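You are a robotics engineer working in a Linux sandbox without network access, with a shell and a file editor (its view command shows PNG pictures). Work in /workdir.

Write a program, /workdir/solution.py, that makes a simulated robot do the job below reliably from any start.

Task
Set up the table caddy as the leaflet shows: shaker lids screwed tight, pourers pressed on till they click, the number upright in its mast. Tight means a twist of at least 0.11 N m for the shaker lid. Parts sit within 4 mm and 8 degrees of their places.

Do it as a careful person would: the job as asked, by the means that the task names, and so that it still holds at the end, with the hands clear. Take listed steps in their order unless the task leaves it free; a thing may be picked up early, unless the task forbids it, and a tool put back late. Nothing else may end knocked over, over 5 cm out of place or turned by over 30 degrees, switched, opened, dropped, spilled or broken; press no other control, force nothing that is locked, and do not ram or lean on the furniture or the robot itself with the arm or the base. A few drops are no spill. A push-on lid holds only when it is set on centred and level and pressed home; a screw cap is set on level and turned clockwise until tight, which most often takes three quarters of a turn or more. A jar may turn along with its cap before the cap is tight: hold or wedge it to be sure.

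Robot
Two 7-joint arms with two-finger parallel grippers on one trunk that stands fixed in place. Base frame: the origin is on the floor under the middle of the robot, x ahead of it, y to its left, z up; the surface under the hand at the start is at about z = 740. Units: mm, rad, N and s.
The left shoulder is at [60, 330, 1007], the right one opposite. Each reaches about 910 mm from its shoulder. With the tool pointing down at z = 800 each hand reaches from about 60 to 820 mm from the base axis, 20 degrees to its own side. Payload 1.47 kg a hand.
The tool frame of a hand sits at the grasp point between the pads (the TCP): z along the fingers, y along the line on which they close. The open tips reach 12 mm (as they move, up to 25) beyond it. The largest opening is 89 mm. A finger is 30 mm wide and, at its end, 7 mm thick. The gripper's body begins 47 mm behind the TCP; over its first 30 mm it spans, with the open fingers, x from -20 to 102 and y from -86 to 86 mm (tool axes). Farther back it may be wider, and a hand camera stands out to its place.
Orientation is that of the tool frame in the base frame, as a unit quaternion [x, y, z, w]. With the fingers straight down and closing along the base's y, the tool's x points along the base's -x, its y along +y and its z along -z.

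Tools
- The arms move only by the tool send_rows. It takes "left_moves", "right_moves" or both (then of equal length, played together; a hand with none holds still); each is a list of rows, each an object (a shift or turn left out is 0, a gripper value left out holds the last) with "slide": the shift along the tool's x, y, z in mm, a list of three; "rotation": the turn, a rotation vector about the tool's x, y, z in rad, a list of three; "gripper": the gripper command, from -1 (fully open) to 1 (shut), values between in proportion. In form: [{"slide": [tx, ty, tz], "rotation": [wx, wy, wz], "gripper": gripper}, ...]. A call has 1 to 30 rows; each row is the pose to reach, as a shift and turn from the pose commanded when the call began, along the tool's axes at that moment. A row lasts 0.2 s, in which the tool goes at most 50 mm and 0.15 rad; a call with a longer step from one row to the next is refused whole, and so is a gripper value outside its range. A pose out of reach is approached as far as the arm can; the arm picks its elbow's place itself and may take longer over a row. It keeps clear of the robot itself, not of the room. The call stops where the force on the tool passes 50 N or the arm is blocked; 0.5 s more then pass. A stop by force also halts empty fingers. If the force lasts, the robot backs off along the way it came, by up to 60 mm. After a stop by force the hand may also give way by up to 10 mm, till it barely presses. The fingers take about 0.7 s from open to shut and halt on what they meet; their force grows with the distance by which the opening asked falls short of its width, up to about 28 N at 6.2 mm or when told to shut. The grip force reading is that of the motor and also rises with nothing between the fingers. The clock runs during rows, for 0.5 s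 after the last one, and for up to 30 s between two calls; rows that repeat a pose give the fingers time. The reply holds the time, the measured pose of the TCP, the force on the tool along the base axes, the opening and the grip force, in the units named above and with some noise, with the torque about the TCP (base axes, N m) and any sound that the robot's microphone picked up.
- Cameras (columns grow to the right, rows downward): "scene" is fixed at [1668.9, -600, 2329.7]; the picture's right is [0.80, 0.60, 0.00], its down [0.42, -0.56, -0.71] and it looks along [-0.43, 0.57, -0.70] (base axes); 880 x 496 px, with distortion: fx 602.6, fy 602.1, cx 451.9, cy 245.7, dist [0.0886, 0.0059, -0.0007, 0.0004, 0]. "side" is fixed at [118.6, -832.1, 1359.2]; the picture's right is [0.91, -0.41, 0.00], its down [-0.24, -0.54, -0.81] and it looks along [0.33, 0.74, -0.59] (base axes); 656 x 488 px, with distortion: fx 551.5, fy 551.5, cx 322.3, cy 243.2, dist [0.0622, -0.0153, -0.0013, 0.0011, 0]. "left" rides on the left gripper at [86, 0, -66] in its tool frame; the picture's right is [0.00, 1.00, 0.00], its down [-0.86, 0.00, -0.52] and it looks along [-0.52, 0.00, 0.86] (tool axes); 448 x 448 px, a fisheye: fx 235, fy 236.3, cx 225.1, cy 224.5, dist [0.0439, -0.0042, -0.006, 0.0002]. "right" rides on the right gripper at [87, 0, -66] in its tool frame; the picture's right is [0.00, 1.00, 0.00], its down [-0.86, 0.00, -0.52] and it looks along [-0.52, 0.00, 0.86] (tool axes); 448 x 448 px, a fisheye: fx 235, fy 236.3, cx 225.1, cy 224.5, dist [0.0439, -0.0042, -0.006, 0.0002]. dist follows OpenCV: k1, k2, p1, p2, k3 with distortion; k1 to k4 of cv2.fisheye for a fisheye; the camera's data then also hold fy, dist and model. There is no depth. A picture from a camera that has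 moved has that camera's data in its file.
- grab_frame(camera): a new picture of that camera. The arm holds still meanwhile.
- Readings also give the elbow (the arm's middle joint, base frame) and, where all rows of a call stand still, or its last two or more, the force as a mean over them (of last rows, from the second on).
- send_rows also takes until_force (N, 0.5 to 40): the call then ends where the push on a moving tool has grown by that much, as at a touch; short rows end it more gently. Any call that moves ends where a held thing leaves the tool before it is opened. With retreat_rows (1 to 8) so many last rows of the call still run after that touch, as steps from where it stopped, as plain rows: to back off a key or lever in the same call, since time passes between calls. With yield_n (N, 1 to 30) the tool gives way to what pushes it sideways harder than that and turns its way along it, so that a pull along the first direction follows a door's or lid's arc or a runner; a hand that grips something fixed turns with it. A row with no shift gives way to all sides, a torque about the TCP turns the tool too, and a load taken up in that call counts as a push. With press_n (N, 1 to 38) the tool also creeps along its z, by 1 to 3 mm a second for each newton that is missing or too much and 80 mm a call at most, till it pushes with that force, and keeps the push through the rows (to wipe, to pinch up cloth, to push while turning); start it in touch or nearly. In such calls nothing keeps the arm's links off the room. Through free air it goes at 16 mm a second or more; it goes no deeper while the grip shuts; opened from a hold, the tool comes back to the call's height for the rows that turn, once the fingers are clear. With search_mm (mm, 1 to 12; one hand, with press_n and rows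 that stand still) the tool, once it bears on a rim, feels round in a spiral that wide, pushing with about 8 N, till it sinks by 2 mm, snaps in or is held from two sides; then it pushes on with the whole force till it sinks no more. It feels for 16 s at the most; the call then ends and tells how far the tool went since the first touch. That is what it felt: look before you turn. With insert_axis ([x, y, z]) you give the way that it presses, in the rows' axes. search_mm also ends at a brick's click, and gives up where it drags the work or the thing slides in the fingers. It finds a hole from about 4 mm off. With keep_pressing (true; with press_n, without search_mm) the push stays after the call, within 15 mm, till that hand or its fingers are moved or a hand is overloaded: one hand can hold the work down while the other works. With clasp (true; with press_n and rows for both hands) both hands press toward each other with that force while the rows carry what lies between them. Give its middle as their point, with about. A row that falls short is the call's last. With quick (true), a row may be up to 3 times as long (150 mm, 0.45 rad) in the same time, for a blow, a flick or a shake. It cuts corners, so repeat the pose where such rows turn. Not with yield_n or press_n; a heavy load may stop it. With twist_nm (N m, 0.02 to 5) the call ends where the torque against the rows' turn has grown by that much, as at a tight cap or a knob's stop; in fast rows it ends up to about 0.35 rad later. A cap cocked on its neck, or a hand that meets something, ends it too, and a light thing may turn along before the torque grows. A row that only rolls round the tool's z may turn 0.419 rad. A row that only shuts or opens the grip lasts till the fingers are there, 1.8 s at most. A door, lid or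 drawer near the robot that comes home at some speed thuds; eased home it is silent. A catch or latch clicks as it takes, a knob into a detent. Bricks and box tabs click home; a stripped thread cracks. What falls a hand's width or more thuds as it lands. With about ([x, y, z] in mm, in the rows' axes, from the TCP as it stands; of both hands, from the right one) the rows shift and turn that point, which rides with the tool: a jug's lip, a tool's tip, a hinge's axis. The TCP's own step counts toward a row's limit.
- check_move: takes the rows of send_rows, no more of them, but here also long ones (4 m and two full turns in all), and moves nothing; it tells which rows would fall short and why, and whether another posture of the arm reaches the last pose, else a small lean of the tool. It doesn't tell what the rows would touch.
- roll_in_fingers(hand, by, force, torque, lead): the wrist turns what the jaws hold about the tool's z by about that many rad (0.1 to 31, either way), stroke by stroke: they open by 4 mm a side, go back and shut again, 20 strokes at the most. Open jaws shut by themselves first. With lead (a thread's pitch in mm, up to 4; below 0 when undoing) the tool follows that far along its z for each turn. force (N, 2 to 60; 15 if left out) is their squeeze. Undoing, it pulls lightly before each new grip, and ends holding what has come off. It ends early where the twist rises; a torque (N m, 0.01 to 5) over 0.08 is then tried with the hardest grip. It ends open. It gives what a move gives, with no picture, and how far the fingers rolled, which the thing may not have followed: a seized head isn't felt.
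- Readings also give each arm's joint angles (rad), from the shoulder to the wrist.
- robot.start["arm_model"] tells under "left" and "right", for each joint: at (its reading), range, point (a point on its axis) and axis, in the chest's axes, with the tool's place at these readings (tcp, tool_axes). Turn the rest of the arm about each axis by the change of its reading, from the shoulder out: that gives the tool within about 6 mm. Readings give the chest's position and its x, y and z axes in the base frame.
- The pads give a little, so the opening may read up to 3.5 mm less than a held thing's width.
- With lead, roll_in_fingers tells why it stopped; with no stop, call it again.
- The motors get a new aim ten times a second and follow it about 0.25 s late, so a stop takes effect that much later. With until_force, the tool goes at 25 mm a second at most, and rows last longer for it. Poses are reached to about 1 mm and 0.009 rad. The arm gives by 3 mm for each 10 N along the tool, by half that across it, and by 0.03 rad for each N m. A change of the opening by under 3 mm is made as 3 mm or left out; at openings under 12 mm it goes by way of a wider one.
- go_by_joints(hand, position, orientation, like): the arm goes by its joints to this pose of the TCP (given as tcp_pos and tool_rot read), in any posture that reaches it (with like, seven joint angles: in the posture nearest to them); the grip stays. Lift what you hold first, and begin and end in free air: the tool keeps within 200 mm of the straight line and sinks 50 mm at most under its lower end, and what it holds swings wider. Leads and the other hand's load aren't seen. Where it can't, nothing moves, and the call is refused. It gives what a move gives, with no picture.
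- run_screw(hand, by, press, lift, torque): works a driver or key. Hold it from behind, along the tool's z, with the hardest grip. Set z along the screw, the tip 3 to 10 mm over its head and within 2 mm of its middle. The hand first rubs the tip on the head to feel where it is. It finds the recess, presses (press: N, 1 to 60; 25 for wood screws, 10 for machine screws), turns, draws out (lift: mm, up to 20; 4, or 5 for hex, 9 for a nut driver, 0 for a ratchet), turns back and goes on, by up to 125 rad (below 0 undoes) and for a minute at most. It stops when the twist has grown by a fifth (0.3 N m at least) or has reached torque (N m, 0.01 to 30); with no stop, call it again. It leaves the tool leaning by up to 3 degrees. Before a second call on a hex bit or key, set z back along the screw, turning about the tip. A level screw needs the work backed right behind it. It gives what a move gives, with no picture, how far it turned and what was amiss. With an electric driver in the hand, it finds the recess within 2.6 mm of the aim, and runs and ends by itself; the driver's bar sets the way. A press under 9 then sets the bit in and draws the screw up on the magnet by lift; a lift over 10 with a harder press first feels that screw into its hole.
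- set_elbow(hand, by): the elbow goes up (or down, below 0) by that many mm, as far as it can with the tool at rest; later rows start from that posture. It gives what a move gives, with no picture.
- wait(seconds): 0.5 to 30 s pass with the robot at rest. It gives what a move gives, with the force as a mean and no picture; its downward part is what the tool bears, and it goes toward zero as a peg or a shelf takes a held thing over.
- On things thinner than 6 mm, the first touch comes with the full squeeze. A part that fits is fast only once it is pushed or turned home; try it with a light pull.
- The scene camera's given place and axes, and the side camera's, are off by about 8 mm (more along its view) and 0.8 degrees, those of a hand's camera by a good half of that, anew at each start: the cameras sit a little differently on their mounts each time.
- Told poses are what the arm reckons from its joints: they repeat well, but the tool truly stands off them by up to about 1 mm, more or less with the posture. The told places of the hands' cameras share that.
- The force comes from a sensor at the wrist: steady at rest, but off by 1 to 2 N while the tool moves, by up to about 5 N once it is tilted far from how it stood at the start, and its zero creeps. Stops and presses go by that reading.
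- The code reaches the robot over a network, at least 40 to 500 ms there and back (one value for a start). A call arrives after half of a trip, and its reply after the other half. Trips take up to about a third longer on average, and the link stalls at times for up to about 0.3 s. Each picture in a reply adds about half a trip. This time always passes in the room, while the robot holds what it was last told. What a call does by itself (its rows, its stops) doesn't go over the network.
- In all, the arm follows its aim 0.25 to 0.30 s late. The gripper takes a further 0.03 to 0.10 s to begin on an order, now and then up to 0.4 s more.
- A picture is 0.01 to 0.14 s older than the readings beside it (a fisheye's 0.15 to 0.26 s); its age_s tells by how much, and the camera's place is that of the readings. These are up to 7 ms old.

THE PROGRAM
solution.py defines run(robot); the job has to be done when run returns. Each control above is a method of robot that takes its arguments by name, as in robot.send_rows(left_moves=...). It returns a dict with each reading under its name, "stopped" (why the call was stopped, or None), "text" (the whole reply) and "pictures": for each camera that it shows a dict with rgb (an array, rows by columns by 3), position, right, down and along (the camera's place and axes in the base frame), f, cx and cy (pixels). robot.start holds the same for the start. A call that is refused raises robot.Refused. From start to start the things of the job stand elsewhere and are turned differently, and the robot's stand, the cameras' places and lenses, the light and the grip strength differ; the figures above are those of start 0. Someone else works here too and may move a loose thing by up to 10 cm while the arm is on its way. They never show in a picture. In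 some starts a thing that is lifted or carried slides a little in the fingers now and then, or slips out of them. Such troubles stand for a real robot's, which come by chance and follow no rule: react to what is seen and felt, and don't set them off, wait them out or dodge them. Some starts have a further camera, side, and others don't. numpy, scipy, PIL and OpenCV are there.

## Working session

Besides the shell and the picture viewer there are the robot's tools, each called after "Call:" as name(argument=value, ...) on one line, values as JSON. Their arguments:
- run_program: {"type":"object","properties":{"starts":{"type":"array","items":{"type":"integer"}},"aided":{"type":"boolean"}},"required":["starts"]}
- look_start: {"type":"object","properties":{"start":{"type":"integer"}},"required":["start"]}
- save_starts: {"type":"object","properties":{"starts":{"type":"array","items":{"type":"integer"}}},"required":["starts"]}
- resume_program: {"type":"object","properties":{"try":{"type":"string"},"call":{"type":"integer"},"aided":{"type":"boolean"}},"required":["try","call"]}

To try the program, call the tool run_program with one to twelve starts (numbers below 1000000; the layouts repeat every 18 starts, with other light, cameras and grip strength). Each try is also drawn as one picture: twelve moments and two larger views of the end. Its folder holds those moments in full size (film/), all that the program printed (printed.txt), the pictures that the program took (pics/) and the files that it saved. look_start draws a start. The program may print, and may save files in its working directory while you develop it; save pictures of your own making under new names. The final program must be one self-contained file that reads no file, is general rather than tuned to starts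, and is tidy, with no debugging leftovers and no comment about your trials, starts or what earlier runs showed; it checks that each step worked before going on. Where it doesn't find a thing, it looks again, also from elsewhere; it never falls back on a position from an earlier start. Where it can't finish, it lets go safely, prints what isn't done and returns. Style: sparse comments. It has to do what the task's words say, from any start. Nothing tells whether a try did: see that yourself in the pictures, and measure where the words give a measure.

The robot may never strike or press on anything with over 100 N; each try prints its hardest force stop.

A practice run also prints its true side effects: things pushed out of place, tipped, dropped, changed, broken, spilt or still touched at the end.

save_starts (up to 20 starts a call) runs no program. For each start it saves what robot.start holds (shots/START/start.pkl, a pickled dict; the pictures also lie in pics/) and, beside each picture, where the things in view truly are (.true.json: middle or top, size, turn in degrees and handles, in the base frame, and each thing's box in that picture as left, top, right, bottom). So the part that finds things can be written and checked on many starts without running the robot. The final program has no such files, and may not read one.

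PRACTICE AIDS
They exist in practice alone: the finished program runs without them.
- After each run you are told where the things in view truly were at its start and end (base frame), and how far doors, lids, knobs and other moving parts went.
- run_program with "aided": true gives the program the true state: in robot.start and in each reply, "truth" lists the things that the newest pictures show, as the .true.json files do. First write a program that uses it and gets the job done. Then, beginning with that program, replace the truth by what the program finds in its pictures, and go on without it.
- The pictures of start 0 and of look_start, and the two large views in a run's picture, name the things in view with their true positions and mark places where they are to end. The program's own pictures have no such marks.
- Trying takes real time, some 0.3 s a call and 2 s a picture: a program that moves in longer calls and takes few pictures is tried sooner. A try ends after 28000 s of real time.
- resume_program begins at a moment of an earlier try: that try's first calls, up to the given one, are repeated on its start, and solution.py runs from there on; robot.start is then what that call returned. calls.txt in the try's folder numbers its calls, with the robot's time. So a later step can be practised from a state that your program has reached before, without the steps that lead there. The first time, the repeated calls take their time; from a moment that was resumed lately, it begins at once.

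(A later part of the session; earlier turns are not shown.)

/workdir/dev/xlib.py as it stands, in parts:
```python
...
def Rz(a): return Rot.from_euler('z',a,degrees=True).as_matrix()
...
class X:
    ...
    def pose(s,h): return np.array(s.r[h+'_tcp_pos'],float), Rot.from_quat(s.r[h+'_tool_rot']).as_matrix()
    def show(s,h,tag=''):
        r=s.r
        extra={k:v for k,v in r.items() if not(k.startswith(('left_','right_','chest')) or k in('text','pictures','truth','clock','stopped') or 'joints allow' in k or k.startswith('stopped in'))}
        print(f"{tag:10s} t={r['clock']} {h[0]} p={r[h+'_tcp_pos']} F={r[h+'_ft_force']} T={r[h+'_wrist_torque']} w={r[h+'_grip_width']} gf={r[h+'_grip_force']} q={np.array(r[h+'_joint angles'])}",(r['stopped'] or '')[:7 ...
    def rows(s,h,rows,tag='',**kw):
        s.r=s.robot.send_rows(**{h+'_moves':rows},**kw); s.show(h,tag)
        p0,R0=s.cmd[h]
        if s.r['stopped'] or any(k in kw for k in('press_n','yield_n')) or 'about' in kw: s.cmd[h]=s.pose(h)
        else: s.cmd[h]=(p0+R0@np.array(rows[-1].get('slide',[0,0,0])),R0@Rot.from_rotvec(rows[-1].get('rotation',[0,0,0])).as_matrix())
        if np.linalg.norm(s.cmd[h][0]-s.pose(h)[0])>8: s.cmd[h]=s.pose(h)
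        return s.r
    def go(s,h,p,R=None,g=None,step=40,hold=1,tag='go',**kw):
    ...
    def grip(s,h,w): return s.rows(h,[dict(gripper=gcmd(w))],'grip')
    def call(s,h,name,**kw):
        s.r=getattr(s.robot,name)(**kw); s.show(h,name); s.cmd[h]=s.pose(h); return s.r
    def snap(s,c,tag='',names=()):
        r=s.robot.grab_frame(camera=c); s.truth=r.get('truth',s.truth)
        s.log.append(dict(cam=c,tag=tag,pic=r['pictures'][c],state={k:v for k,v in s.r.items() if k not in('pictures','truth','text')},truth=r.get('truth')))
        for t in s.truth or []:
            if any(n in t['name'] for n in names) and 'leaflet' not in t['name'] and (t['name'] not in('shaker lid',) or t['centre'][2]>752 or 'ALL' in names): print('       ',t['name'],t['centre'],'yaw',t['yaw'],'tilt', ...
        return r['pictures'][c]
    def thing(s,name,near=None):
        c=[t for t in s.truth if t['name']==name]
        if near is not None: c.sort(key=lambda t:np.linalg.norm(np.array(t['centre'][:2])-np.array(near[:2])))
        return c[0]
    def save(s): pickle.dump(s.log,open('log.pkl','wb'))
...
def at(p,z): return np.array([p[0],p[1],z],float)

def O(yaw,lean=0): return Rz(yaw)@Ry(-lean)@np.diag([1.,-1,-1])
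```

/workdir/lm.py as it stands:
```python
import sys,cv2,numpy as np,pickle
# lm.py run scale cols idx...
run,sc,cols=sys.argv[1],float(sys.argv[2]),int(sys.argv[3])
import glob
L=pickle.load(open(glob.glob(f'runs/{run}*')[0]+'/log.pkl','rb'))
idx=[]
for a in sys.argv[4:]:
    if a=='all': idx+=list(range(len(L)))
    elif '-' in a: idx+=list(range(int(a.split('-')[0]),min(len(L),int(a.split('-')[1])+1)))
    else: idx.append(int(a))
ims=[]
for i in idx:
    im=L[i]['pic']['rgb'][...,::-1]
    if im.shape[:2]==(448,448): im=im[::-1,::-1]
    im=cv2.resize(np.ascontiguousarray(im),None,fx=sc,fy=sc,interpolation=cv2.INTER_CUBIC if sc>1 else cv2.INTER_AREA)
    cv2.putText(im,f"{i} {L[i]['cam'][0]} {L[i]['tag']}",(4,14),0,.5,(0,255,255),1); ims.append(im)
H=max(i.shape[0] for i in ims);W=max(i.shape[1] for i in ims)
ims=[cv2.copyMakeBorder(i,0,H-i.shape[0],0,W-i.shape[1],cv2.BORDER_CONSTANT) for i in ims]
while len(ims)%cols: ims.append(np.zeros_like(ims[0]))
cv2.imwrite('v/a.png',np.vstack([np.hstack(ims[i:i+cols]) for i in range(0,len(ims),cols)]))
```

```bash
cd /workdir && cat runs/014_start0/printed.txt | sed 's/q=\[[^]]*\]//; s/{.stops so.*//' | cut -c1-230; python lm.py 014 1 4 all; tail -1 runs/014_start0/calls.txt
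```

```text
go         t=144.2 r p=[417.6, -265.2, 996.3] F=[-0.1, 0.0, 0.1] T=[-0.02, 0.02, 0.0] w=39.6 gf=0.0   
go         t=146.0 r p=[502.8, -244.3, 951.0] F=[0.0, -0.2, 0.2] T=[0.0, 0.03, 0.01] w=39.6 gf=0.1   
        table caddy [349.0, -108.0, 756.0] yaw 173.0 tilt 0 [740.0, 772.0]
        number mast [503.0, -245.0, 815.0] yaw -96.0 tilt 0 [745.0, 886.0]
        table number card [494.0, -330.0, 776.0] yaw -96.0 tilt 0 [745.0, 807.0]
go         t=147.8 r p=[503.4, -244.4, 910.8] F=[-0.2, -0.1, -0.1] T=[0.0, -0.01, 0.0] w=39.6 gf=0.0   
fix        t=149.1 r p=[502.5, -245.8, 909.7] F=[0.3, 0.0, -0.3] T=[-0.02, 0.06, 0.01] w=39.6 gf=0.0   
fix        t=150.4 r p=[503.4, -245.0, 910.7] F=[-0.1, -0.1, 0.2] T=[0.0, 0.0, 0.01] w=39.6 gf=0.2   
go         t=152.3 r p=[502.7, -244.3, 883.6] F=[0.1, 0.0, 0.1] T=[-0.01, 0.03, 0.01] w=39.6 gf=0.1   
fix        t=153.7 r p=[503.6, -245.1, 885.2] F=[0.1, 0.1, 0.1] T=[-0.03, 0.02, 0.0] w=40.0 gf=0.0   
fix        t=155.0 r p=[502.8, -245.9, 883.7] F=[0.3, -0.2, 0.4] T=[0.02, 0.07, 0.01] w=39.6 gf=0.1   
grip       t=157.1 r p=[503.1, -245.5, 883.7] F=[-0.3, 0.0, 0.4] T=[-0.03, -0.03, 0.01] w=12.0 gf=28.1   
        table caddy [349.0, -108.0, 756.0] yaw 173.0 tilt 0 [740.0, 772.0]
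        number mast [503.0, -245.0, 816.0] yaw -96.0 tilt 0 [745.0, 886.0]
        table number card [494.0, -330.0, 776.0] yaw -96.0 tilt 0 [745.0, 807.0]
go         t=159.5 r p=[502.6, -245.6, 929.7] F=[0.0, 0.2, -0.8] T=[-0.05, 0.02, 0.01] w=12.0 gf=27.8   
        table caddy [349.0, -108.0, 756.0] yaw 173.0 tilt 0 [740.0, 772.0]
        number mast [503.0, -245.0, 862.0] yaw -96.0 tilt 0 [791.0, 932.0]
        table number card [494.0, -330.0, 776.0] yaw -96.0 tilt 0 [745.0, 807.0]
go         t=161.7 r p=[502.6, -245.1, 1035.0] F=[0.0, 0.3, -0.8] T=[-0.06, 0.02, 0.0] w=12.0 gf=27.7   
        table caddy [349.0, -108.0, 756.0] yaw 173.0 tilt 0 [740.0, 772.0]
        number mast [503.0, -245.0, 966.0] yaw -96.0 tilt 0 [896.0, 1037.0]
        table number card [494.0, -330.0, 776.0] yaw -96.0 tilt 0 [745.0, 807.0]
go         t=165.7 r p=[344.4, -145.8, 1034.8] F=[-0.2, 0.1, -0.2] T=[-0.03, -0.01, 0.01] w=12.0 gf=28.2   
        table caddy [349.0, -108.0, 756.0] yaw 173.0 tilt 0 [740.0, 772.0]
        number mast [345.0, -145.0, 966.0] yaw -7.0 tilt 0 [896.0, 1037.0]
        table number card [494.0, -330.0, 776.0] yaw -96.0 tilt 0 [745.0, 807.0]
go         t=168.4 r p=[343.6, -145.4, 922.5] F=[-0.1, 0.2, -0.4] T=[-0.03, 0.02, 0.02] w=12.0 gf=28.1   
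fix        t=169.7 r p=[345.2, -144.7, 922.5] F=[0.1, -0.1, -0.3] T=[0.0, 0.02, 0.01] w=12.0 gf=28.1   
fix        t=171.0 r p=[344.9, -144.4, 923.7] F=[0.1, 0.0, -0.3] T=[-0.01, 0.04, 0.01] w=12.0 gf=28.1   
        table caddy [349.0, -108.0, 756.0] yaw 173.0 tilt 0 [740.0, 772.0]
        number mast [345.0, -144.0, 855.0] yaw -7.0 tilt 0 [785.0, 926.0]
        table number card [494.0, -330.0, 776.0] yaw -96.0 tilt 0 [745.0, 807.0]
go         t=172.8 r p=[344.3, -144.9, 915.9] F=[0.3, 0.1, -0.6] T=[-0.02, 0.06, 0.02] w=12.0 gf=27.6   
fix        t=174.2 r p=[345.5, -144.5, 915.0] F=[0.1, -0.2, -0.5] T=[0.01, 0.04, 0.01] w=12.0 gf=27.4   
fix        t=175.5 r p=[343.8, -144.3, 914.9] F=[0.0, 0.0, -0.4] T=[-0.01, 0.03, 0.02] w=12.0 gf=28.0   
        table caddy [349.0, -108.0, 756.0] yaw 173.0 tilt 0 [740.0, 772.0]
        number mast [344.0, -144.0, 847.0] yaw -7.0 tilt 0 [776.0, 917.0]
        table number card [494.0, -330.0, 776.0] yaw -96.0 tilt 0 [745.0, 807.0]
123 176.4 s grab_frame
```

View /workdir/v/a.png

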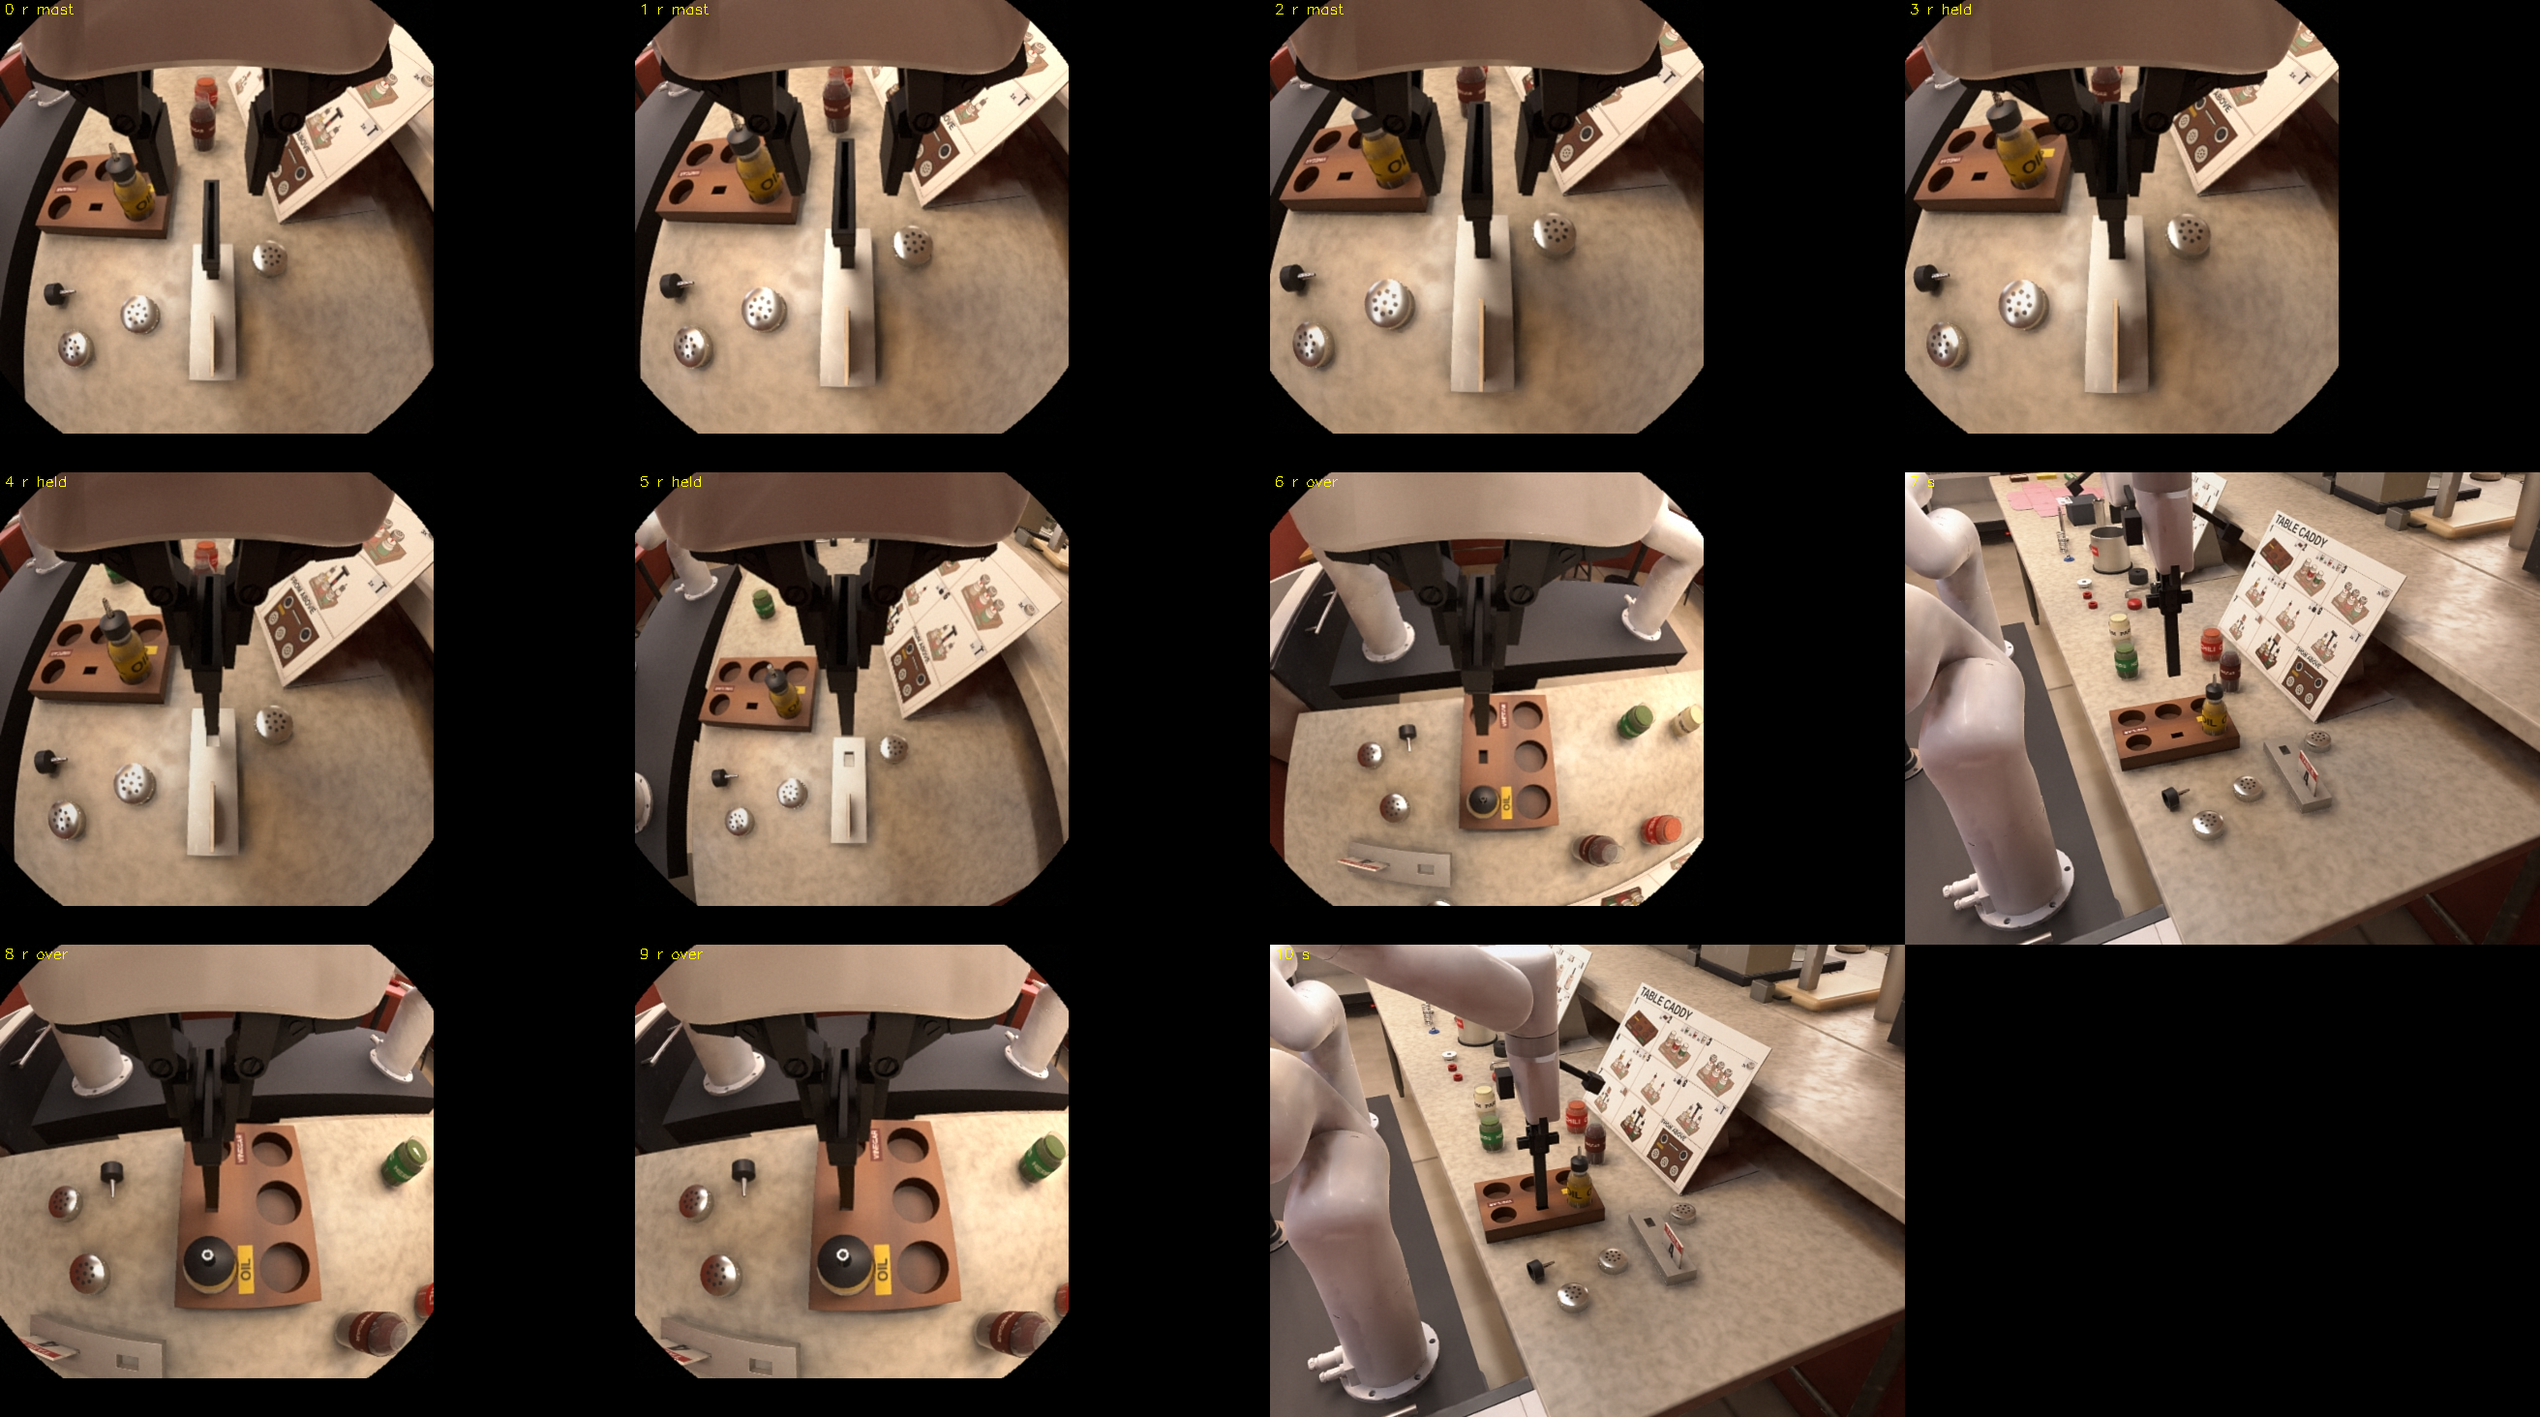

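```bash
cd /workdir && cat > dev/e9.py <<'E'
def run(robot):
    x=X(robot)
    try: body(x)
    finally: x.save()
def body(x):
    h='right'; N=['mast','table caddy']
    p,R=x.pose(h)
    for i in range(3): x.rows(h,[dict(slide=[0,0,0])]*2,'zero')
    for i in range(6): x.rows(h,[dict(slide=[.3,0,0])]*2,'+x')
    for i in range(6): x.rows(h,[dict(slide=[-.3,0,0])]*2,'-x')
    for i in range(4): x.rows(h,[dict(slide=[0,.3,0])]*2,'+y')
    for i in range(4): x.rows(h,[dict(slide=[0,-.3,0])]*2,'-y')
    x.call(h,'wait',seconds=2)
    s=np.array([344.5,-144.7,0]); R=O(-7)
    for d in [(0,0),(1,0),(2,0),(-1,0),(-2,0),(0,1),(0,2),(0,-1),(0,-2)]:
        q=s+Rz(-7)@np.array([*d,0.]); print(d,q)
        x.cmd[h]=x.pose(h); x.go(h,at(q,916),R); x.go(h,at(q,902),step=2,until_force=3,tag='down'); print('     off',Rz(7)@(x.pose(h)[0]-s))
    x.snap(h,'',N)
    q=s+Rz(-7)@np.array([2,-1.5,0.]); x.cmd[h]=x.pose(h); x.go(h,at(q,916),R); x.go(h,at(q,902),step=2,until_force=3,tag='down')
    x.rows(h,[dict(slide=[0,0,0])]*3,'search',press_n=6,search_mm=4); print(x.r['text']); x.snap(h,'',N)
E
cat dev/xlib.py dev/e9.py > solution.py
```

```text
(no output)
```

Call:
resume_program(try="014_start0", call=123, aided=true)

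```text
start 0: the program ran to its end; ended at 252 s after 47 calls; force stops 0; side effects: tc mast is still touched; picture: runs/015_start0/film.png
truly, at the start (base frame, mm): table caddy middle [349.0, -108.0, 756.0], turned 173.0 degrees; cheese shaker middle [357.0, 268.0, 777.0], turned 34.0 degrees; chili shaker middle [524.0, 119.0, 777.0], turned 66.0 degrees; herb shaker middle [332.0, 129.0, 777.0], turned -65.0 degrees; oil cruet middle [370.0, 25.0, 793.0], turned 67.0 degrees; vinegar cruet middle [510.0, -9.0, 793.0], turned -47.0 degrees; number mast middle [503.0, -245.0, 815.0], turned -96.0 degrees; table number card middle [494.0, -330.0, 776.0], turned -96.0 degrees; shaker lid middle [322.0, -335.0, 749.0], turned -35.0 degrees; shaker lid middle [577.0, -235.0, 749.0], turned 84.0 degrees; shaker lid middle [410.0, -291.0, 749.0], turned -101.0 degrees; pourer middle [300.0, -265.0, 755.0], turned 7.0 degrees; pourer middle [383.0, -478.0, 755.0], turned 168.0 degrees; caddy leaflet middle [692.0, 30.0, 873.0], turned -88.0 degrees; number holder middle [499.0, -290.0, 751.0], turned -96.0 degrees
truly, at the end (base frame, mm): table caddy middle [349.0, -108.0, 756.0], turned 173.0 degrees; cheese shaker middle [357.0, 268.0, 777.0], turned 34.0 degrees; chili shaker middle [524.0, 119.0, 777.0], turned 66.0 degrees; herb shaker middle [332.0, 129.0, 777.0], turned -65.0 degrees; oil cruet middle [413.0, -152.0, 801.0], turned 60.0 degrees; vinegar cruet middle [510.0, -9.0, 793.0], turned -47.0 degrees; number mast middle [345.0, -145.0, 819.0], turned -7.0 degrees; table number card middle [494.0, -330.0, 776.0], turned -96.0 degrees; shaker lid middle [322.0, -335.0, 749.0], turned -35.0 degrees; shaker lid middle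 [577.0, -235.0, 749.0], turned 84.0 degrees; shaker lid middle [410.0, -291.0, 749.0], turned -101.0 degrees; pourer middle [300.0, -265.0, 755.0], turned 7.0 degrees; pourer middle [413.0, -152.0, 863.0], turned -77.0 degrees; number holder middle [499.0, -290.0, 751.0], turned -96.0 degrees; pump knob middle [440.0, 435.0, 751.0], turned -90.0 degrees; portion collar middle [340.0, 480.0, 746.0], turned -90.0 degrees
ar': '2, the hardest at 63 N'}
down       t=240.6 r p=[344.1, -145.9, 909.0] F=[-0.5, 0.4, -0.4] T=[-0.02, 0.08, 0.01] w=12.0 gf=27.9 q=[-0.14 -0.48  0.69  2.58  0.36  0.98  0.4 ] stopped in row 6 (right hand): the force on the tool changed by as muc {'stops so far': '2, the hardest at 63 N'}
     off [ -0.25  -1.24 909.  ]
        table caddy [349.0, -108.0, 756.0] yaw 173.0 tilt 0 [740.0, 772.0]
        number mast [345.0, -146.0, 841.0] yaw -7.0 tilt 0 [770.0, 911.0]
go         t=242.4 r p=[346.7, -147.4, 916.1] F=[-0.1, 0.1, -0.5] T=[-0.04, -0.01, 0.0] w=12.0 gf=27.6 q=[-0.15 -0.49  0.68  2.56  0.36  1.    0.4 ]  {'stops so far': '2, the hardest at 63 N'}
down       t=244.2 r p=[346.6, -147.1, 910.7] F=[0.0, -0.2, 0.5] T=[-0.01, 0.04, 0.01] w=12.0 gf=27.8 q=[-0.15 -0.48  0.69  2.57  0.36  0.98  0.41] stopped in row 5 (right hand): the force on the tool changed by as muc {'stops so far': '2, the hardest at 63 N'}
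search     t=251.7 r p=[344.0, -145.2, 886.8] F=[-0.6, -0.2, 2.6] T=[-0.02, 0.19, 0.02] w=12.0 gf=28.3 q=[-0.14 -0.43  0.71  2.61  0.36  0.9   0.42] stopped in row 3 (right hand): it sank and bears again, or is held fro {'the right tool went since the first touch': [-3.2, 1.6, -24.0], 'stops so far': '2, the hardest at 63 N'}
clock: 251.7
left_tcp_pos: [400.8, 300.1, 1000.0]
left_tool_rot: [0.001, 1.0, 0.0, -0.001]
left_ft_force: [0.3, 0.3, 0.1]
left_mean force: [0.07, 0.05, 0.06]
left_wrist_torque: [-0.03, 0.05, 0.01]
left_grip_width: 88.8
left_grip_force: 0.0
left_joint angles: [0.363, -0.471, -0.236, 2.381, -0.112, 1.223, -2.951]
left_elbow: [-17.0, 372.7, 1291.0]
right_tcp_pos: [344.0, -145.2, 886.8]
right_tool_rot: [0.998, -0.064, 0.001, 0.0]
right_ft_force: [-0.6, -0.2, 2.6]
right_mean force: [-0.11, -0.12, 3.51]
right_wrist_torque: [-0.02, 0.19, 0.02]
right_grip_width: 12.0
right_grip_force: 28.3
right_joint angles: [-0.145, -0.435, 0.714, 2.611, 0.36, 0.899, 0.419]
right_elbow: [-22.0, -283.0, 1289.0]
right joints allow a turn about the tool's z of: [3.142, -3.84]
the right tool went since the first touch: [-3.2, 1.6, -24.0]
chest position: [0.1, -0.1, 1007.0]
chest axes: [[1.0, 0.0, -0.0001], [0.0, 1.0, 0.0], [0.0001, 0.0, 1.0]]
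stops so far: 2, the hardest at 63 N
stopped in row 3 (right hand): it sank and bears again, or is held from two sides; the commanded pose is now the measured one
        table caddy [349.0, -108.0, 756.0] yaw 173.0 tilt 0 [740.0, 772.0]
        number mast [345.0, -145.0, 819.0] yaw -7.0 tilt 0 [748.0, 889.0]
```

```bash
cd /workdir && cat runs/015_start0/printed.txt | sed 's/q=\[[^]]*\]//; s/{.stops so far[^}]*}//; s/w=12.*gf=....//' | grep -v '^go' | cut -c1-230;  tail -1 runs/015_start0/calls.txt
```

```text
zero       t=177.9 r p=[343.9, -144.1, 914.8] F=[0.1, 0.2, -0.2] T=[-0.04, 0.02, 0.01]    
zero       t=179.2 r p=[343.9, -144.1, 914.8] F=[-0.1, 0.0, -0.4] T=[-0.02, 0.0, 0.01]    
zero       t=180.5 r p=[343.9, -144.1, 914.8] F=[0.1, 0.0, -0.1] T=[-0.02, 0.04, 0.02]    
+x         t=181.8 r p=[343.9, -144.1, 914.8] F=[0.4, 0.0, -0.3] T=[-0.02, 0.08, 0.01]    
+x         t=183.0 r p=[343.9, -144.1, 914.8] F=[0.3, 0.0, -0.1] T=[-0.01, 0.06, 0.01]    
+x         t=184.3 r p=[344.6, -145.3, 914.8] F=[0.0, -0.1, -0.4] T=[0.0, 0.02, 0.0]    
+x         t=185.6 r p=[345.3, -144.3, 914.7] F=[0.2, -0.2, -0.3] T=[0.03, 0.06, 0.01]    
+x         t=186.8 r p=[345.3, -144.4, 914.6] F=[0.1, 0.0, -0.3] T=[-0.02, 0.02, 0.0]    
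+x         t=188.2 r p=[345.3, -144.4, 914.6] F=[0.2, -0.3, -0.3] T=[0.03, 0.04, 0.0]    
-x         t=189.5 r p=[345.3, -144.4, 914.6] F=[-0.3, -0.1, -0.4] T=[-0.01, -0.04, 0.0]    
-x         t=190.7 r p=[345.3, -144.4, 914.6] F=[0.0, -0.1, -0.2] T=[0.0, 0.01, 0.01]    
-x         t=192.0 r p=[345.3, -144.4, 914.6] F=[0.1, 0.1, -0.7] T=[-0.03, 0.03, 0.01]    
-x         t=193.3 r p=[343.9, -144.4, 914.3] F=[0.2, 0.0, -0.4] T=[-0.03, 0.03, 0.0]    
-x         t=194.6 r p=[344.0, -144.3, 914.4] F=[0.0, 0.0, -0.4] T=[-0.02, 0.01, 0.01]    
-x         t=196.0 r p=[344.0, -144.3, 914.4] F=[0.2, -0.2, -0.3] T=[0.01, 0.03, 0.0]    
+y         t=197.3 r p=[344.0, -144.3, 914.4] F=[0.0, 0.1, -0.3] T=[-0.04, 0.01, 0.0]    
+y         t=198.6 r p=[344.0, -144.3, 914.4] F=[0.0, 0.1, -0.5] T=[-0.04, 0.01, 0.01]    
+y         t=199.9 r p=[343.6, -145.8, 915.3] F=[0.2, 0.1, -0.6] T=[-0.04, 0.04, 0.0]    
+y         t=201.3 r p=[343.7, -145.8, 915.3] F=[0.1, 0.1, -0.6] T=[-0.03, 0.03, 0.01]    
-y         t=202.6 r p=[343.7, -145.8, 915.3] F=[0.0, 0.2, -0.6] T=[-0.04, 0.01, 0.01]    
-y         t=203.9 r p=[343.7, -145.8, 915.3] F=[0.1, 0.1, -0.5] T=[-0.03, 0.02, 0.01]    
-y         t=205.2 r p=[344.0, -144.2, 915.1] F=[-0.1, -0.1, -0.6] T=[-0.01, -0.01, 0.01]    
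-y         t=206.5 r p=[343.9, -144.3, 915.1] F=[-0.2, 0.1, -0.6] T=[-0.03, -0.03, 0.01]    
wait       t=209.4 r p=[344.0, -144.3, 915.1] F=[-0.1, 0.3, -0.5] T=[-0.06, 0.0, 0.01]    
(0, 0) [ 344.5 -144.7    0. ]
down       t=213.3 r p=[344.4, -145.0, 901.9] F=[0.0, -0.1, -0.6] T=[-0.04, 0.02, 0.01]    
     off [ -0.06  -0.31 901.9 ]
(1, 0) [ 345.49 -144.82    0.  ]
down       t=216.6 r p=[345.0, -144.9, 909.0] F=[-0.4, -0.1, -0.1] T=[-0.05, 0.05, 0.02]   stopped in row 6 (right hand): the force on the tool changed by as muc 
     off [  0.52  -0.14 909.  ]
(2, 0) [ 346.49 -144.94    0.  ]
down       t=219.9 r p=[346.8, -144.7, 910.7] F=[0.1, -0.1, 0.5] T=[-0.02, 0.05, 0.02]   stopped in row 5 (right hand): the force on the tool changed by as muc 
     off [  2.28   0.28 910.7 ]
(-1, 0) [ 343.51 -144.58    0.  ]
down       t=223.6 r p=[343.9, -144.7, 902.1] F=[0.0, -0.1, -0.6] T=[-0.06, 0.0, 0.01]    
     off [ -0.6   -0.07 902.1 ]
(-2, 0) [ 342.51 -144.46    0.  ]
down       t=227.4 r p=[342.3, -144.8, 902.0] F=[1.0, -0.7, -0.5] T=[-0.12, -0.11, 0.0]    
     off [ -2.17  -0.37 902.  ]
(0, 1) [ 344.62 -143.71    0.  ]
down       t=230.7 r p=[344.3, -144.2, 909.2] F=[-0.1, -0.7, 0.1] T=[-0.08, 0.03, 0.01]   stopped in row 6 (right hand): the force on the tool changed by as muc 
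     off [ -0.26   0.47 909.2 ]
(0, 2) [ 344.74 -142.71    0.  ]
down       t=233.9 r p=[344.8, -141.8, 910.9] F=[-0.1, 0.0, 0.2] T=[0.01, -0.03, 0.02]   stopped in row 5 (right hand): the force on the tool changed by as muc 
     off [ -0.06   2.91 910.9 ]
(0, -1) [ 344.38 -145.69    0.  ]
down       t=237.2 r p=[344.1, -145.4, 909.0] F=[0.2, -0.1, -0.6] T=[-0.01, 0.03, 0.0]   stopped in row 5 (right hand): the force on the tool changed by as muc 
     off [ -0.31  -0.74 909.  ]
(0, -2) [ 344.26 -146.69    0.  ]
down       t=240.6 r p=[344.1, -145.9, 909.0] F=[-0.5, 0.4, -0.4] T=[-0.02, 0.08, 0.01]   stopped in row 6 (right hand): the force on the tool changed by as muc 
     off [ -0.25  -1.24 909.  ]
        table caddy [349.0, -108.0, 756.0] yaw 173.0 tilt 0 [740.0, 772.0]
        number mast [345.0, -146.0, 841.0] yaw -7.0 tilt 0 [770.0, 911.0]
down       t=244.2 r p=[346.6, -147.1, 910.7] F=[0.0, -0.2, 0.5] T=[-0.01, 0.04, 0.01]   stopped in row 5 (right hand): the force on the tool changed by as muc 
search     t=251.7 r p=[344.0, -145.2, 886.8] F=[-0.6, -0.2, 2.6] T=[-0.02, 0.19, 0.02]   stopped in row 3 (right hand): it sank and bears again, or is held fro {'the right tool went since the first touch': [-3.2, 1.6, -24.0], 'st
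clock: 251.7
left_tcp_pos: [400.8, 300.1, 1000.0]
left_tool_rot: [0.001, 1.0, 0.0, -0.001]
left_ft_force: [0.3, 0.3, 0.1]
left_mean force: [0.07, 0.05, 0.06]
left_wrist_torque: [-0.03, 0.05, 0.01]
left_grip_width: 88.8
left_grip_force: 0.0
left_joint angles: [0.363, -0.471, -0.236, 2.381, -0.112, 1.223, -2.951]
left_elbow: [-17.0, 372.7, 1291.0]
right_tcp_pos: [344.0, -145.2, 886.8]
right_tool_rot: [0.998, -0.064, 0.001, 0.0]
right_ft_force: [-0.6, -0.2, 2.6]
right_mean force: [-0.11, -0.12, 3.51]
right_wrist_torque: [-0.02, 0.19, 0.02]
right_grip_width: 12.0
right_grip_force: 28.3
right_joint angles: [-0.145, -0.435, 0.714, 2.611, 0.36, 0.899, 0.419]
right_elbow: [-22.0, -283.0, 1289.0]
right joints allow a turn about the tool's z of: [3.142, -3.84]
the right tool went since the first touch: [-3.2, 1.6, -24.0]
chest position: [0.1, -0.1, 1007.0]
chest axes: [[1.0, 0.0, -0.0001], [0.0, 1.0, 0.0], [0.0001, 0.0, 1.0]]
stops so far: 2, the hardest at 63 N
stopped in row 3 (right hand): it sank and bears again, or is held from two sides; the commanded pose is now the measured one
        table caddy [349.0, -108.0, 756.0] yaw 173.0 tilt 0 [740.0, 772.0]
        number mast [345.0, -145.0, 819.0] yaw -7.0 tilt 0 [748.0, 889.0]
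170 252.1 s grab_frame
```

```bash
cd /workdir && sed -i "s/ or 'joints allow' in k/ or k=='stops so far' or 'joints allow' in k/; s/ gf={r\[h+'_grip_force'\]} q={np.array(r\[h+'_joint angles'\])}//; s/(r\['stopped'\] or '')\[:70\]/(r['stopped'] or '').split('):')[-1][:70]/" dev/xlib.py && cat > dev/e10.py <<'E'
def run(robot):
    x=X(robot)
    try: body(x)
    finally: x.save()
def body(x):
    h='right'; N=['mast','card']
    p,R=x.pose(h); x.grip(h,40); x.go(h,at(p,930)); x.snap(h,'mast',N); x.go(h,at(p,960),O(50)); x.snap(h,'mast',N)
    x.go(h,[494,-330,930],O(84)); x.go(h,[494,-330,860],O(84),g=30); x.snap(h,'card')
    x.go(h,[494,-330,806]); x.snap(h,'card'); x.grip(h,0); x.snap(h,'held',N); x.go(h,[494,-330,850],step=15); x.snap(h,'held',N); x.go(h,[494,-330,990])
    s=at(x.thing('number mast')['centre'],0)
    x.go(h,at(s,990),O(-7)); x.snap(h,'over',N); x.go(h,at(s,889+61+10)); x.snap(h,'over',N)
    R=O(-7)
    for d in [(0,0),(1.5,0),(3,0),(-1.5,0),(-3,0),(0,1),(0,2),(0,-1),(0,-2)]:
        q=s+Rz(-7)@np.array([*d,0.]); print(d,q)
        x.go(h,at(q,958),R); x.go(h,at(q,942),step=2,until_force=2,tag='down'); print('     off',Rz(7)@(x.pose(h)[0]-s)); x.snap(h,'',N)
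    q=s+Rz(-7)@np.array([2,-2,0.]); x.go(h,at(q,958),R)
E
cat dev/xlib.py dev/e10.py > solution.py
```

```text
(no output)
```

Call:
resume_program(try="015_start0", call=170, aided=true)

```text
start 0: the program ran to its end; ended at 316 s after 47 calls; force stops 0; side effects: tc card is still touched; picture: runs/016_start0/film.png
truly, at the start (base frame, mm): table caddy middle [349.0, -108.0, 756.0], turned 173.0 degrees; cheese shaker middle [357.0, 268.0, 777.0], turned 34.0 degrees; chili shaker middle [524.0, 119.0, 777.0], turned 66.0 degrees; herb shaker middle [332.0, 129.0, 777.0], turned -65.0 degrees; oil cruet middle [370.0, 25.0, 793.0], turned 67.0 degrees; vinegar cruet middle [510.0, -9.0, 793.0], turned -47.0 degrees; number mast middle [503.0, -245.0, 815.0], turned -96.0 degrees; table number card middle [494.0, -330.0, 776.0], turned -96.0 degrees; shaker lid middle [322.0, -335.0, 749.0], turned -35.0 degrees; shaker lid middle [577.0, -235.0, 749.0], turned 84.0 degrees; shaker lid middle [410.0, -291.0, 749.0], turned -101.0 degrees; pourer middle [300.0, -265.0, 755.0], turned 7.0 degrees; pourer middle [383.0, -478.0, 755.0], turned 168.0 degrees; caddy leaflet middle [692.0, 30.0, 873.0], turned -88.0 degrees; number holder middle [499.0, -290.0, 751.0], turned -96.0 degrees
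truly, at the end (base frame, mm): table caddy middle [349.0, -108.0, 756.0], turned 173.0 degrees; cheese shaker middle [357.0, 268.0, 777.0], turned 34.0 degrees; chili shaker middle [524.0, 119.0, 777.0], turned 66.0 degrees; herb shaker middle [332.0, 129.0, 777.0], turned -65.0 degrees; oil cruet middle [413.0, -152.0, 801.0], turned 60.0 degrees; vinegar cruet middle [510.0, -9.0, 793.0], turned -47.0 degrees; number mast middle [344.0, -145.0, 818.0], turned -7.0 degrees; table number card middle [345.0, -147.0, 928.0], turned 173.0 degrees; shaker lid middle [322.0, -335.0, 749.0], turned -35.0 degrees; shaker lid middle [577.0, -235.0, 749.0], turned 84.0 degrees; shaker lid middle [410.0, -291.0, 749.0], turned -101.0 degrees; pourer middle [300.0, -265.0, 755.0], turned 7.0 degrees; pourer middle [413.0, -152.0, 863.0], turned -77.0 degrees; pump knob middle [440.0, 435.0, 751.0], turned -90.0 degrees; number holder middle [499.0, -290.0, 751.0], turned -96.0 degrees; portion collar middle [340.0, 480.0, 746.0], turned -90.0 degrees
 0) [ 341.02 -144.63    0.  ]
go         t=295.3 r p=[340.6, -145.0, 958.3] F=[-0.2, -0.2, -0.6] T=[0.01, -0.02, 0.01] w=2.8  
down       t=297.5 r p=[340.1, -145.0, 950.4] F=[-0.2, -0.1, 0.4] T=[-0.01, 0.02, 0.01] w=2.8  the force on the tool changed by as much as was asked; the commanded  
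     off [ -3.87  -0.48 950.4 ]
        number mast [344.0, -145.0, 818.0] yaw -7.0 tilt 0 [748.0, 889.0]
        table number card [340.0, -144.0, 920.0] yaw 173.0 tilt 0 [889.0, 951.0]
(0, 1) [ 344.12 -144.01    0.  ]
go         t=299.4 r p=[344.7, -144.6, 957.8] F=[-0.2, 0.0, -0.7] T=[-0.02, -0.02, 0.01] w=2.8  
down       t=301.5 r p=[345.5, -144.3, 950.3] F=[-0.3, 0.0, 0.4] T=[-0.02, -0.06, 0.01] w=2.8  the force on the tool changed by as much as was asked; the commanded  
     off [  1.4    0.88 950.3 ]
        number mast [344.0, -145.0, 819.0] yaw -7.0 tilt 0 [748.0, 889.0]
        table number card [345.0, -143.0, 920.0] yaw 173.0 tilt 0 [889.0, 951.0]
(0, 2) [ 344.24 -143.01    0.  ]
go         t=303.4 r p=[343.4, -142.6, 958.1] F=[-0.2, -0.3, -0.6] T=[0.02, -0.02, 0.0] w=2.8  
down       t=305.5 r p=[343.3, -142.5, 950.3] F=[-0.4, 0.0, 0.1] T=[-0.01, -0.04, 0.01] w=2.8  the force on the tool changed by as much as was asked; the commanded  
     off [ -1.    2.4 950.3]
        number mast [344.0, -145.0, 818.0] yaw -7.0 tilt 0 [748.0, 889.0]
        table number card [343.0, -142.0, 920.0] yaw 173.0 tilt 0 [889.0, 951.0]
(0, -1) [ 343.88 -145.99    0.  ]
go         t=307.4 r p=[344.0, -146.4, 958.2] F=[-0.3, 0.0, -0.5] T=[-0.02, -0.02, 0.01] w=2.8  
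down       t=309.6 r p=[344.1, -146.5, 950.2] F=[-0.1, 0.1, 0.2] T=[-0.04, 0.01, 0.01] w=2.8  the force on the tool changed by as much as was asked; the commanded  
     off [  0.28  -1.48 950.2 ]
        number mast [344.0, -145.0, 818.0] yaw -7.0 tilt 0 [748.0, 889.0]
        table number card [344.0, -146.0, 920.0] yaw 173.0 tilt 0 [889.0, 951.0]
(0, -2) [ 343.76 -146.99    0.  ]
go         t=311.5 r p=[343.5, -146.9, 957.9] F=[-0.4, -0.3, -0.6] T=[0.0, -0.05, 0.0] w=2.8  
down       t=313.6 r p=[343.4, -146.9, 950.3] F=[0.2, 0.2, 0.0] T=[-0.06, 0.07, 0.01] w=2.8  the force on the tool changed by as much as was asked; the commanded  
     off [ -0.36  -1.96 950.3 ]
        number mast [344.0, -145.0, 818.0] yaw -7.0 tilt 0 [748.0, 889.0]
        table number card [343.0, -146.0, 920.0] yaw 173.0 tilt 0 [889.0, 951.0]
go         t=315.4 r p=[346.2, -147.2, 958.3] F=[-0.2, -0.2, -0.4] T=[0.01, 0.0, 0.01] w=2.8
```

```bash
cd /workdir && cat runs/016_start0/printed.txt | grep -v '^go' | cut -c1-200;  tail -1 runs/016_start0/calls.txt; python lm.py 016 0.9 4 0-7
```

```text
grip       t=253.8 r p=[343.4, -144.8, 885.5] F=[0.0, -0.2, -0.2] T=[0.01, 0.0, 0.01] w=40.5  
        number mast [344.0, -145.0, 818.0] yaw -7.0 tilt 0 [748.0, 889.0]
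        table number card [494.0, -330.0, 776.0] yaw -96.0 tilt 0 [745.0, 807.0]
        number mast [344.0, -145.0, 818.0] yaw -7.0 tilt 0 [748.0, 889.0]
        table number card [494.0, -330.0, 776.0] yaw -96.0 tilt 0 [745.0, 807.0]
grip       t=267.4 r p=[493.9, -330.1, 805.9] F=[-0.1, 0.0, -0.4] T=[-0.02, -0.01, 0.01] w=2.8  
        number mast [344.0, -145.0, 818.0] yaw -7.0 tilt 0 [748.0, 889.0]
        table number card [494.0, -330.0, 776.0] yaw -96.0 tilt 0 [745.0, 807.0]
        number mast [344.0, -145.0, 818.0] yaw -7.0 tilt 0 [748.0, 889.0]
        table number card [495.0, -330.0, 820.0] yaw -96.0 tilt 0 [789.0, 851.0]
        number mast [344.0, -145.0, 818.0] yaw -7.0 tilt 0 [748.0, 889.0]
        table number card [343.0, -145.0, 960.0] yaw 173.0 tilt 0 [929.0, 991.0]
        number mast [344.0, -145.0, 818.0] yaw -7.0 tilt 0 [748.0, 889.0]
        table number card [343.0, -145.0, 930.0] yaw 173.0 tilt 0 [898.0, 961.0]
(0, 0) [ 344. -145.    0.]
down       t=281.4 r p=[344.3, -145.2, 950.4] F=[-0.2, 0.0, -0.2] T=[-0.01, -0.03, 0.01] w=2.8  the force on the tool changed by as much as was asked; the commanded  
     off [  0.32  -0.16 950.4 ]
        number mast [344.0, -145.0, 818.0] yaw -7.0 tilt 0 [748.0, 889.0]
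        table number card [344.0, -144.0, 920.0] yaw 173.0 tilt 0 [889.0, 951.0]
(1.5, 0) [ 345.49 -145.18    0.  ]
down       t=285.5 r p=[344.8, -145.1, 950.2] F=[-0.2, -0.1, 0.2] T=[0.0, -0.07, 0.02] w=2.8  the force on the tool changed by as much as was asked; the commanded  
     off [  0.81  -0.   950.2 ]
        number mast [344.0, -145.0, 818.0] yaw -7.0 tilt 0 [748.0, 889.0]
        table number card [344.0, -144.0, 920.0] yaw 173.0 tilt 0 [889.0, 951.0]
(3, 0) [ 346.98 -145.37    0.  ]
down       t=289.6 r p=[347.5, -145.0, 950.3] F=[0.1, 0.1, 0.5] T=[-0.05, 0.05, 0.01] w=2.8  the force on the tool changed by as much as was asked; the commanded  
     off [  3.47   0.43 950.3 ]
        number mast [344.0, -145.0, 818.0] yaw -7.0 tilt 0 [748.0, 889.0]
        table number card [347.0, -144.0, 920.0] yaw 173.0 tilt 0 [889.0, 951.0]
(-1.5, 0) [ 342.51 -144.82    0.  ]
down       t=293.4 r p=[342.6, -144.9, 950.0] F=[-0.3, 0.0, 0.3] T=[-0.01, -0.02, 0.01] w=2.8  the force on the tool changed by as much as was asked; the commanded  
     off [ -1.4   -0.07 950.  ]
        number mast [344.0, -145.0, 818.0] yaw -7.0 tilt 0 [748.0, 889.0]
        table number card [342.0, -144.0, 920.0] yaw 173.0 tilt 0 [889.0, 951.0]
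(-3, 0) [ 341.02 -144.63    0.  ]
down       t=297.5 r p=[340.1, -145.0, 950.4] F=[-0.2, -0.1, 0.4] T=[-0.01, 0.02, 0.01] w=2.8  the force on the tool changed by as much as was asked; the commanded  
     off [ -3.87  -0.48 950.4 ]
        number mast [344.0, -145.0, 818.0] yaw -7.0 tilt 0 [748.0, 889.0]
        table number card [340.0, -144.0, 920.0] yaw 173.0 tilt 0 [889.0, 951.0]
(0, 1) [ 344.12 -144.01    0.  ]
down       t=301.5 r p=[345.5, -144.3, 950.3] F=[-0.3, 0.0, 0.4] T=[-0.02, -0.06, 0.01] w=2.8  the force on the tool changed by as much as was asked; the commanded  
     off [  1.4    0.88 950.3 ]
        number mast [344.0, -145.0, 819.0] yaw -7.0 tilt 0 [748.0, 889.0]
        table number card [345.0, -143.0, 920.0] yaw 173.0 tilt 0 [889.0, 951.0]
(0, 2) [ 344.24 -143.01    0.  ]
down       t=305.5 r p=[343.3, -142.5, 950.3] F=[-0.4, 0.0, 0.1] T=[-0.01, -0.04, 0.01] w=2.8  the force on the tool changed by as much as was asked; the commanded  
     off [ -1.    2.4 950.3]
        number mast [344.0, -145.0, 818.0] yaw -7.0 tilt 0 [748.0, 889.0]
        table number card [343.0, -142.0, 920.0] yaw 173.0 tilt 0 [889.0, 951.0]
(0, -1) [ 343.88 -145.99    0.  ]
down       t=309.6 r p=[344.1, -146.5, 950.2] F=[-0.1, 0.1, 0.2] T=[-0.04, 0.01, 0.01] w=2.8  the force on the tool changed by as much as was asked; the commanded  
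     off [  0.28  -1.48 950.2 ]
        number mast [344.0, -145.0, 818.0] yaw -7.0 tilt 0 [748.0, 889.0]
        table number card [344.0, -146.0, 920.0] yaw 173.0 tilt 0 [889.0, 951.0]
(0, -2) [ 343.76 -146.99    0.  ]
down       t=313.6 r p=[343.4, -146.9, 950.3] F=[0.2, 0.2, 0.0] T=[-0.06, 0.07, 0.01] w=2.8  the force on the tool changed by as much as was asked; the commanded  
     off [ -0.36  -1.96 950.3 ]
        number mast [344.0, -145.0, 818.0] yaw -7.0 tilt 0 [748.0, 889.0]
        table number card [343.0, -146.0, 920.0] yaw 173.0 tilt 0 [889.0, 951.0]
217 315.4 s send_rows
```

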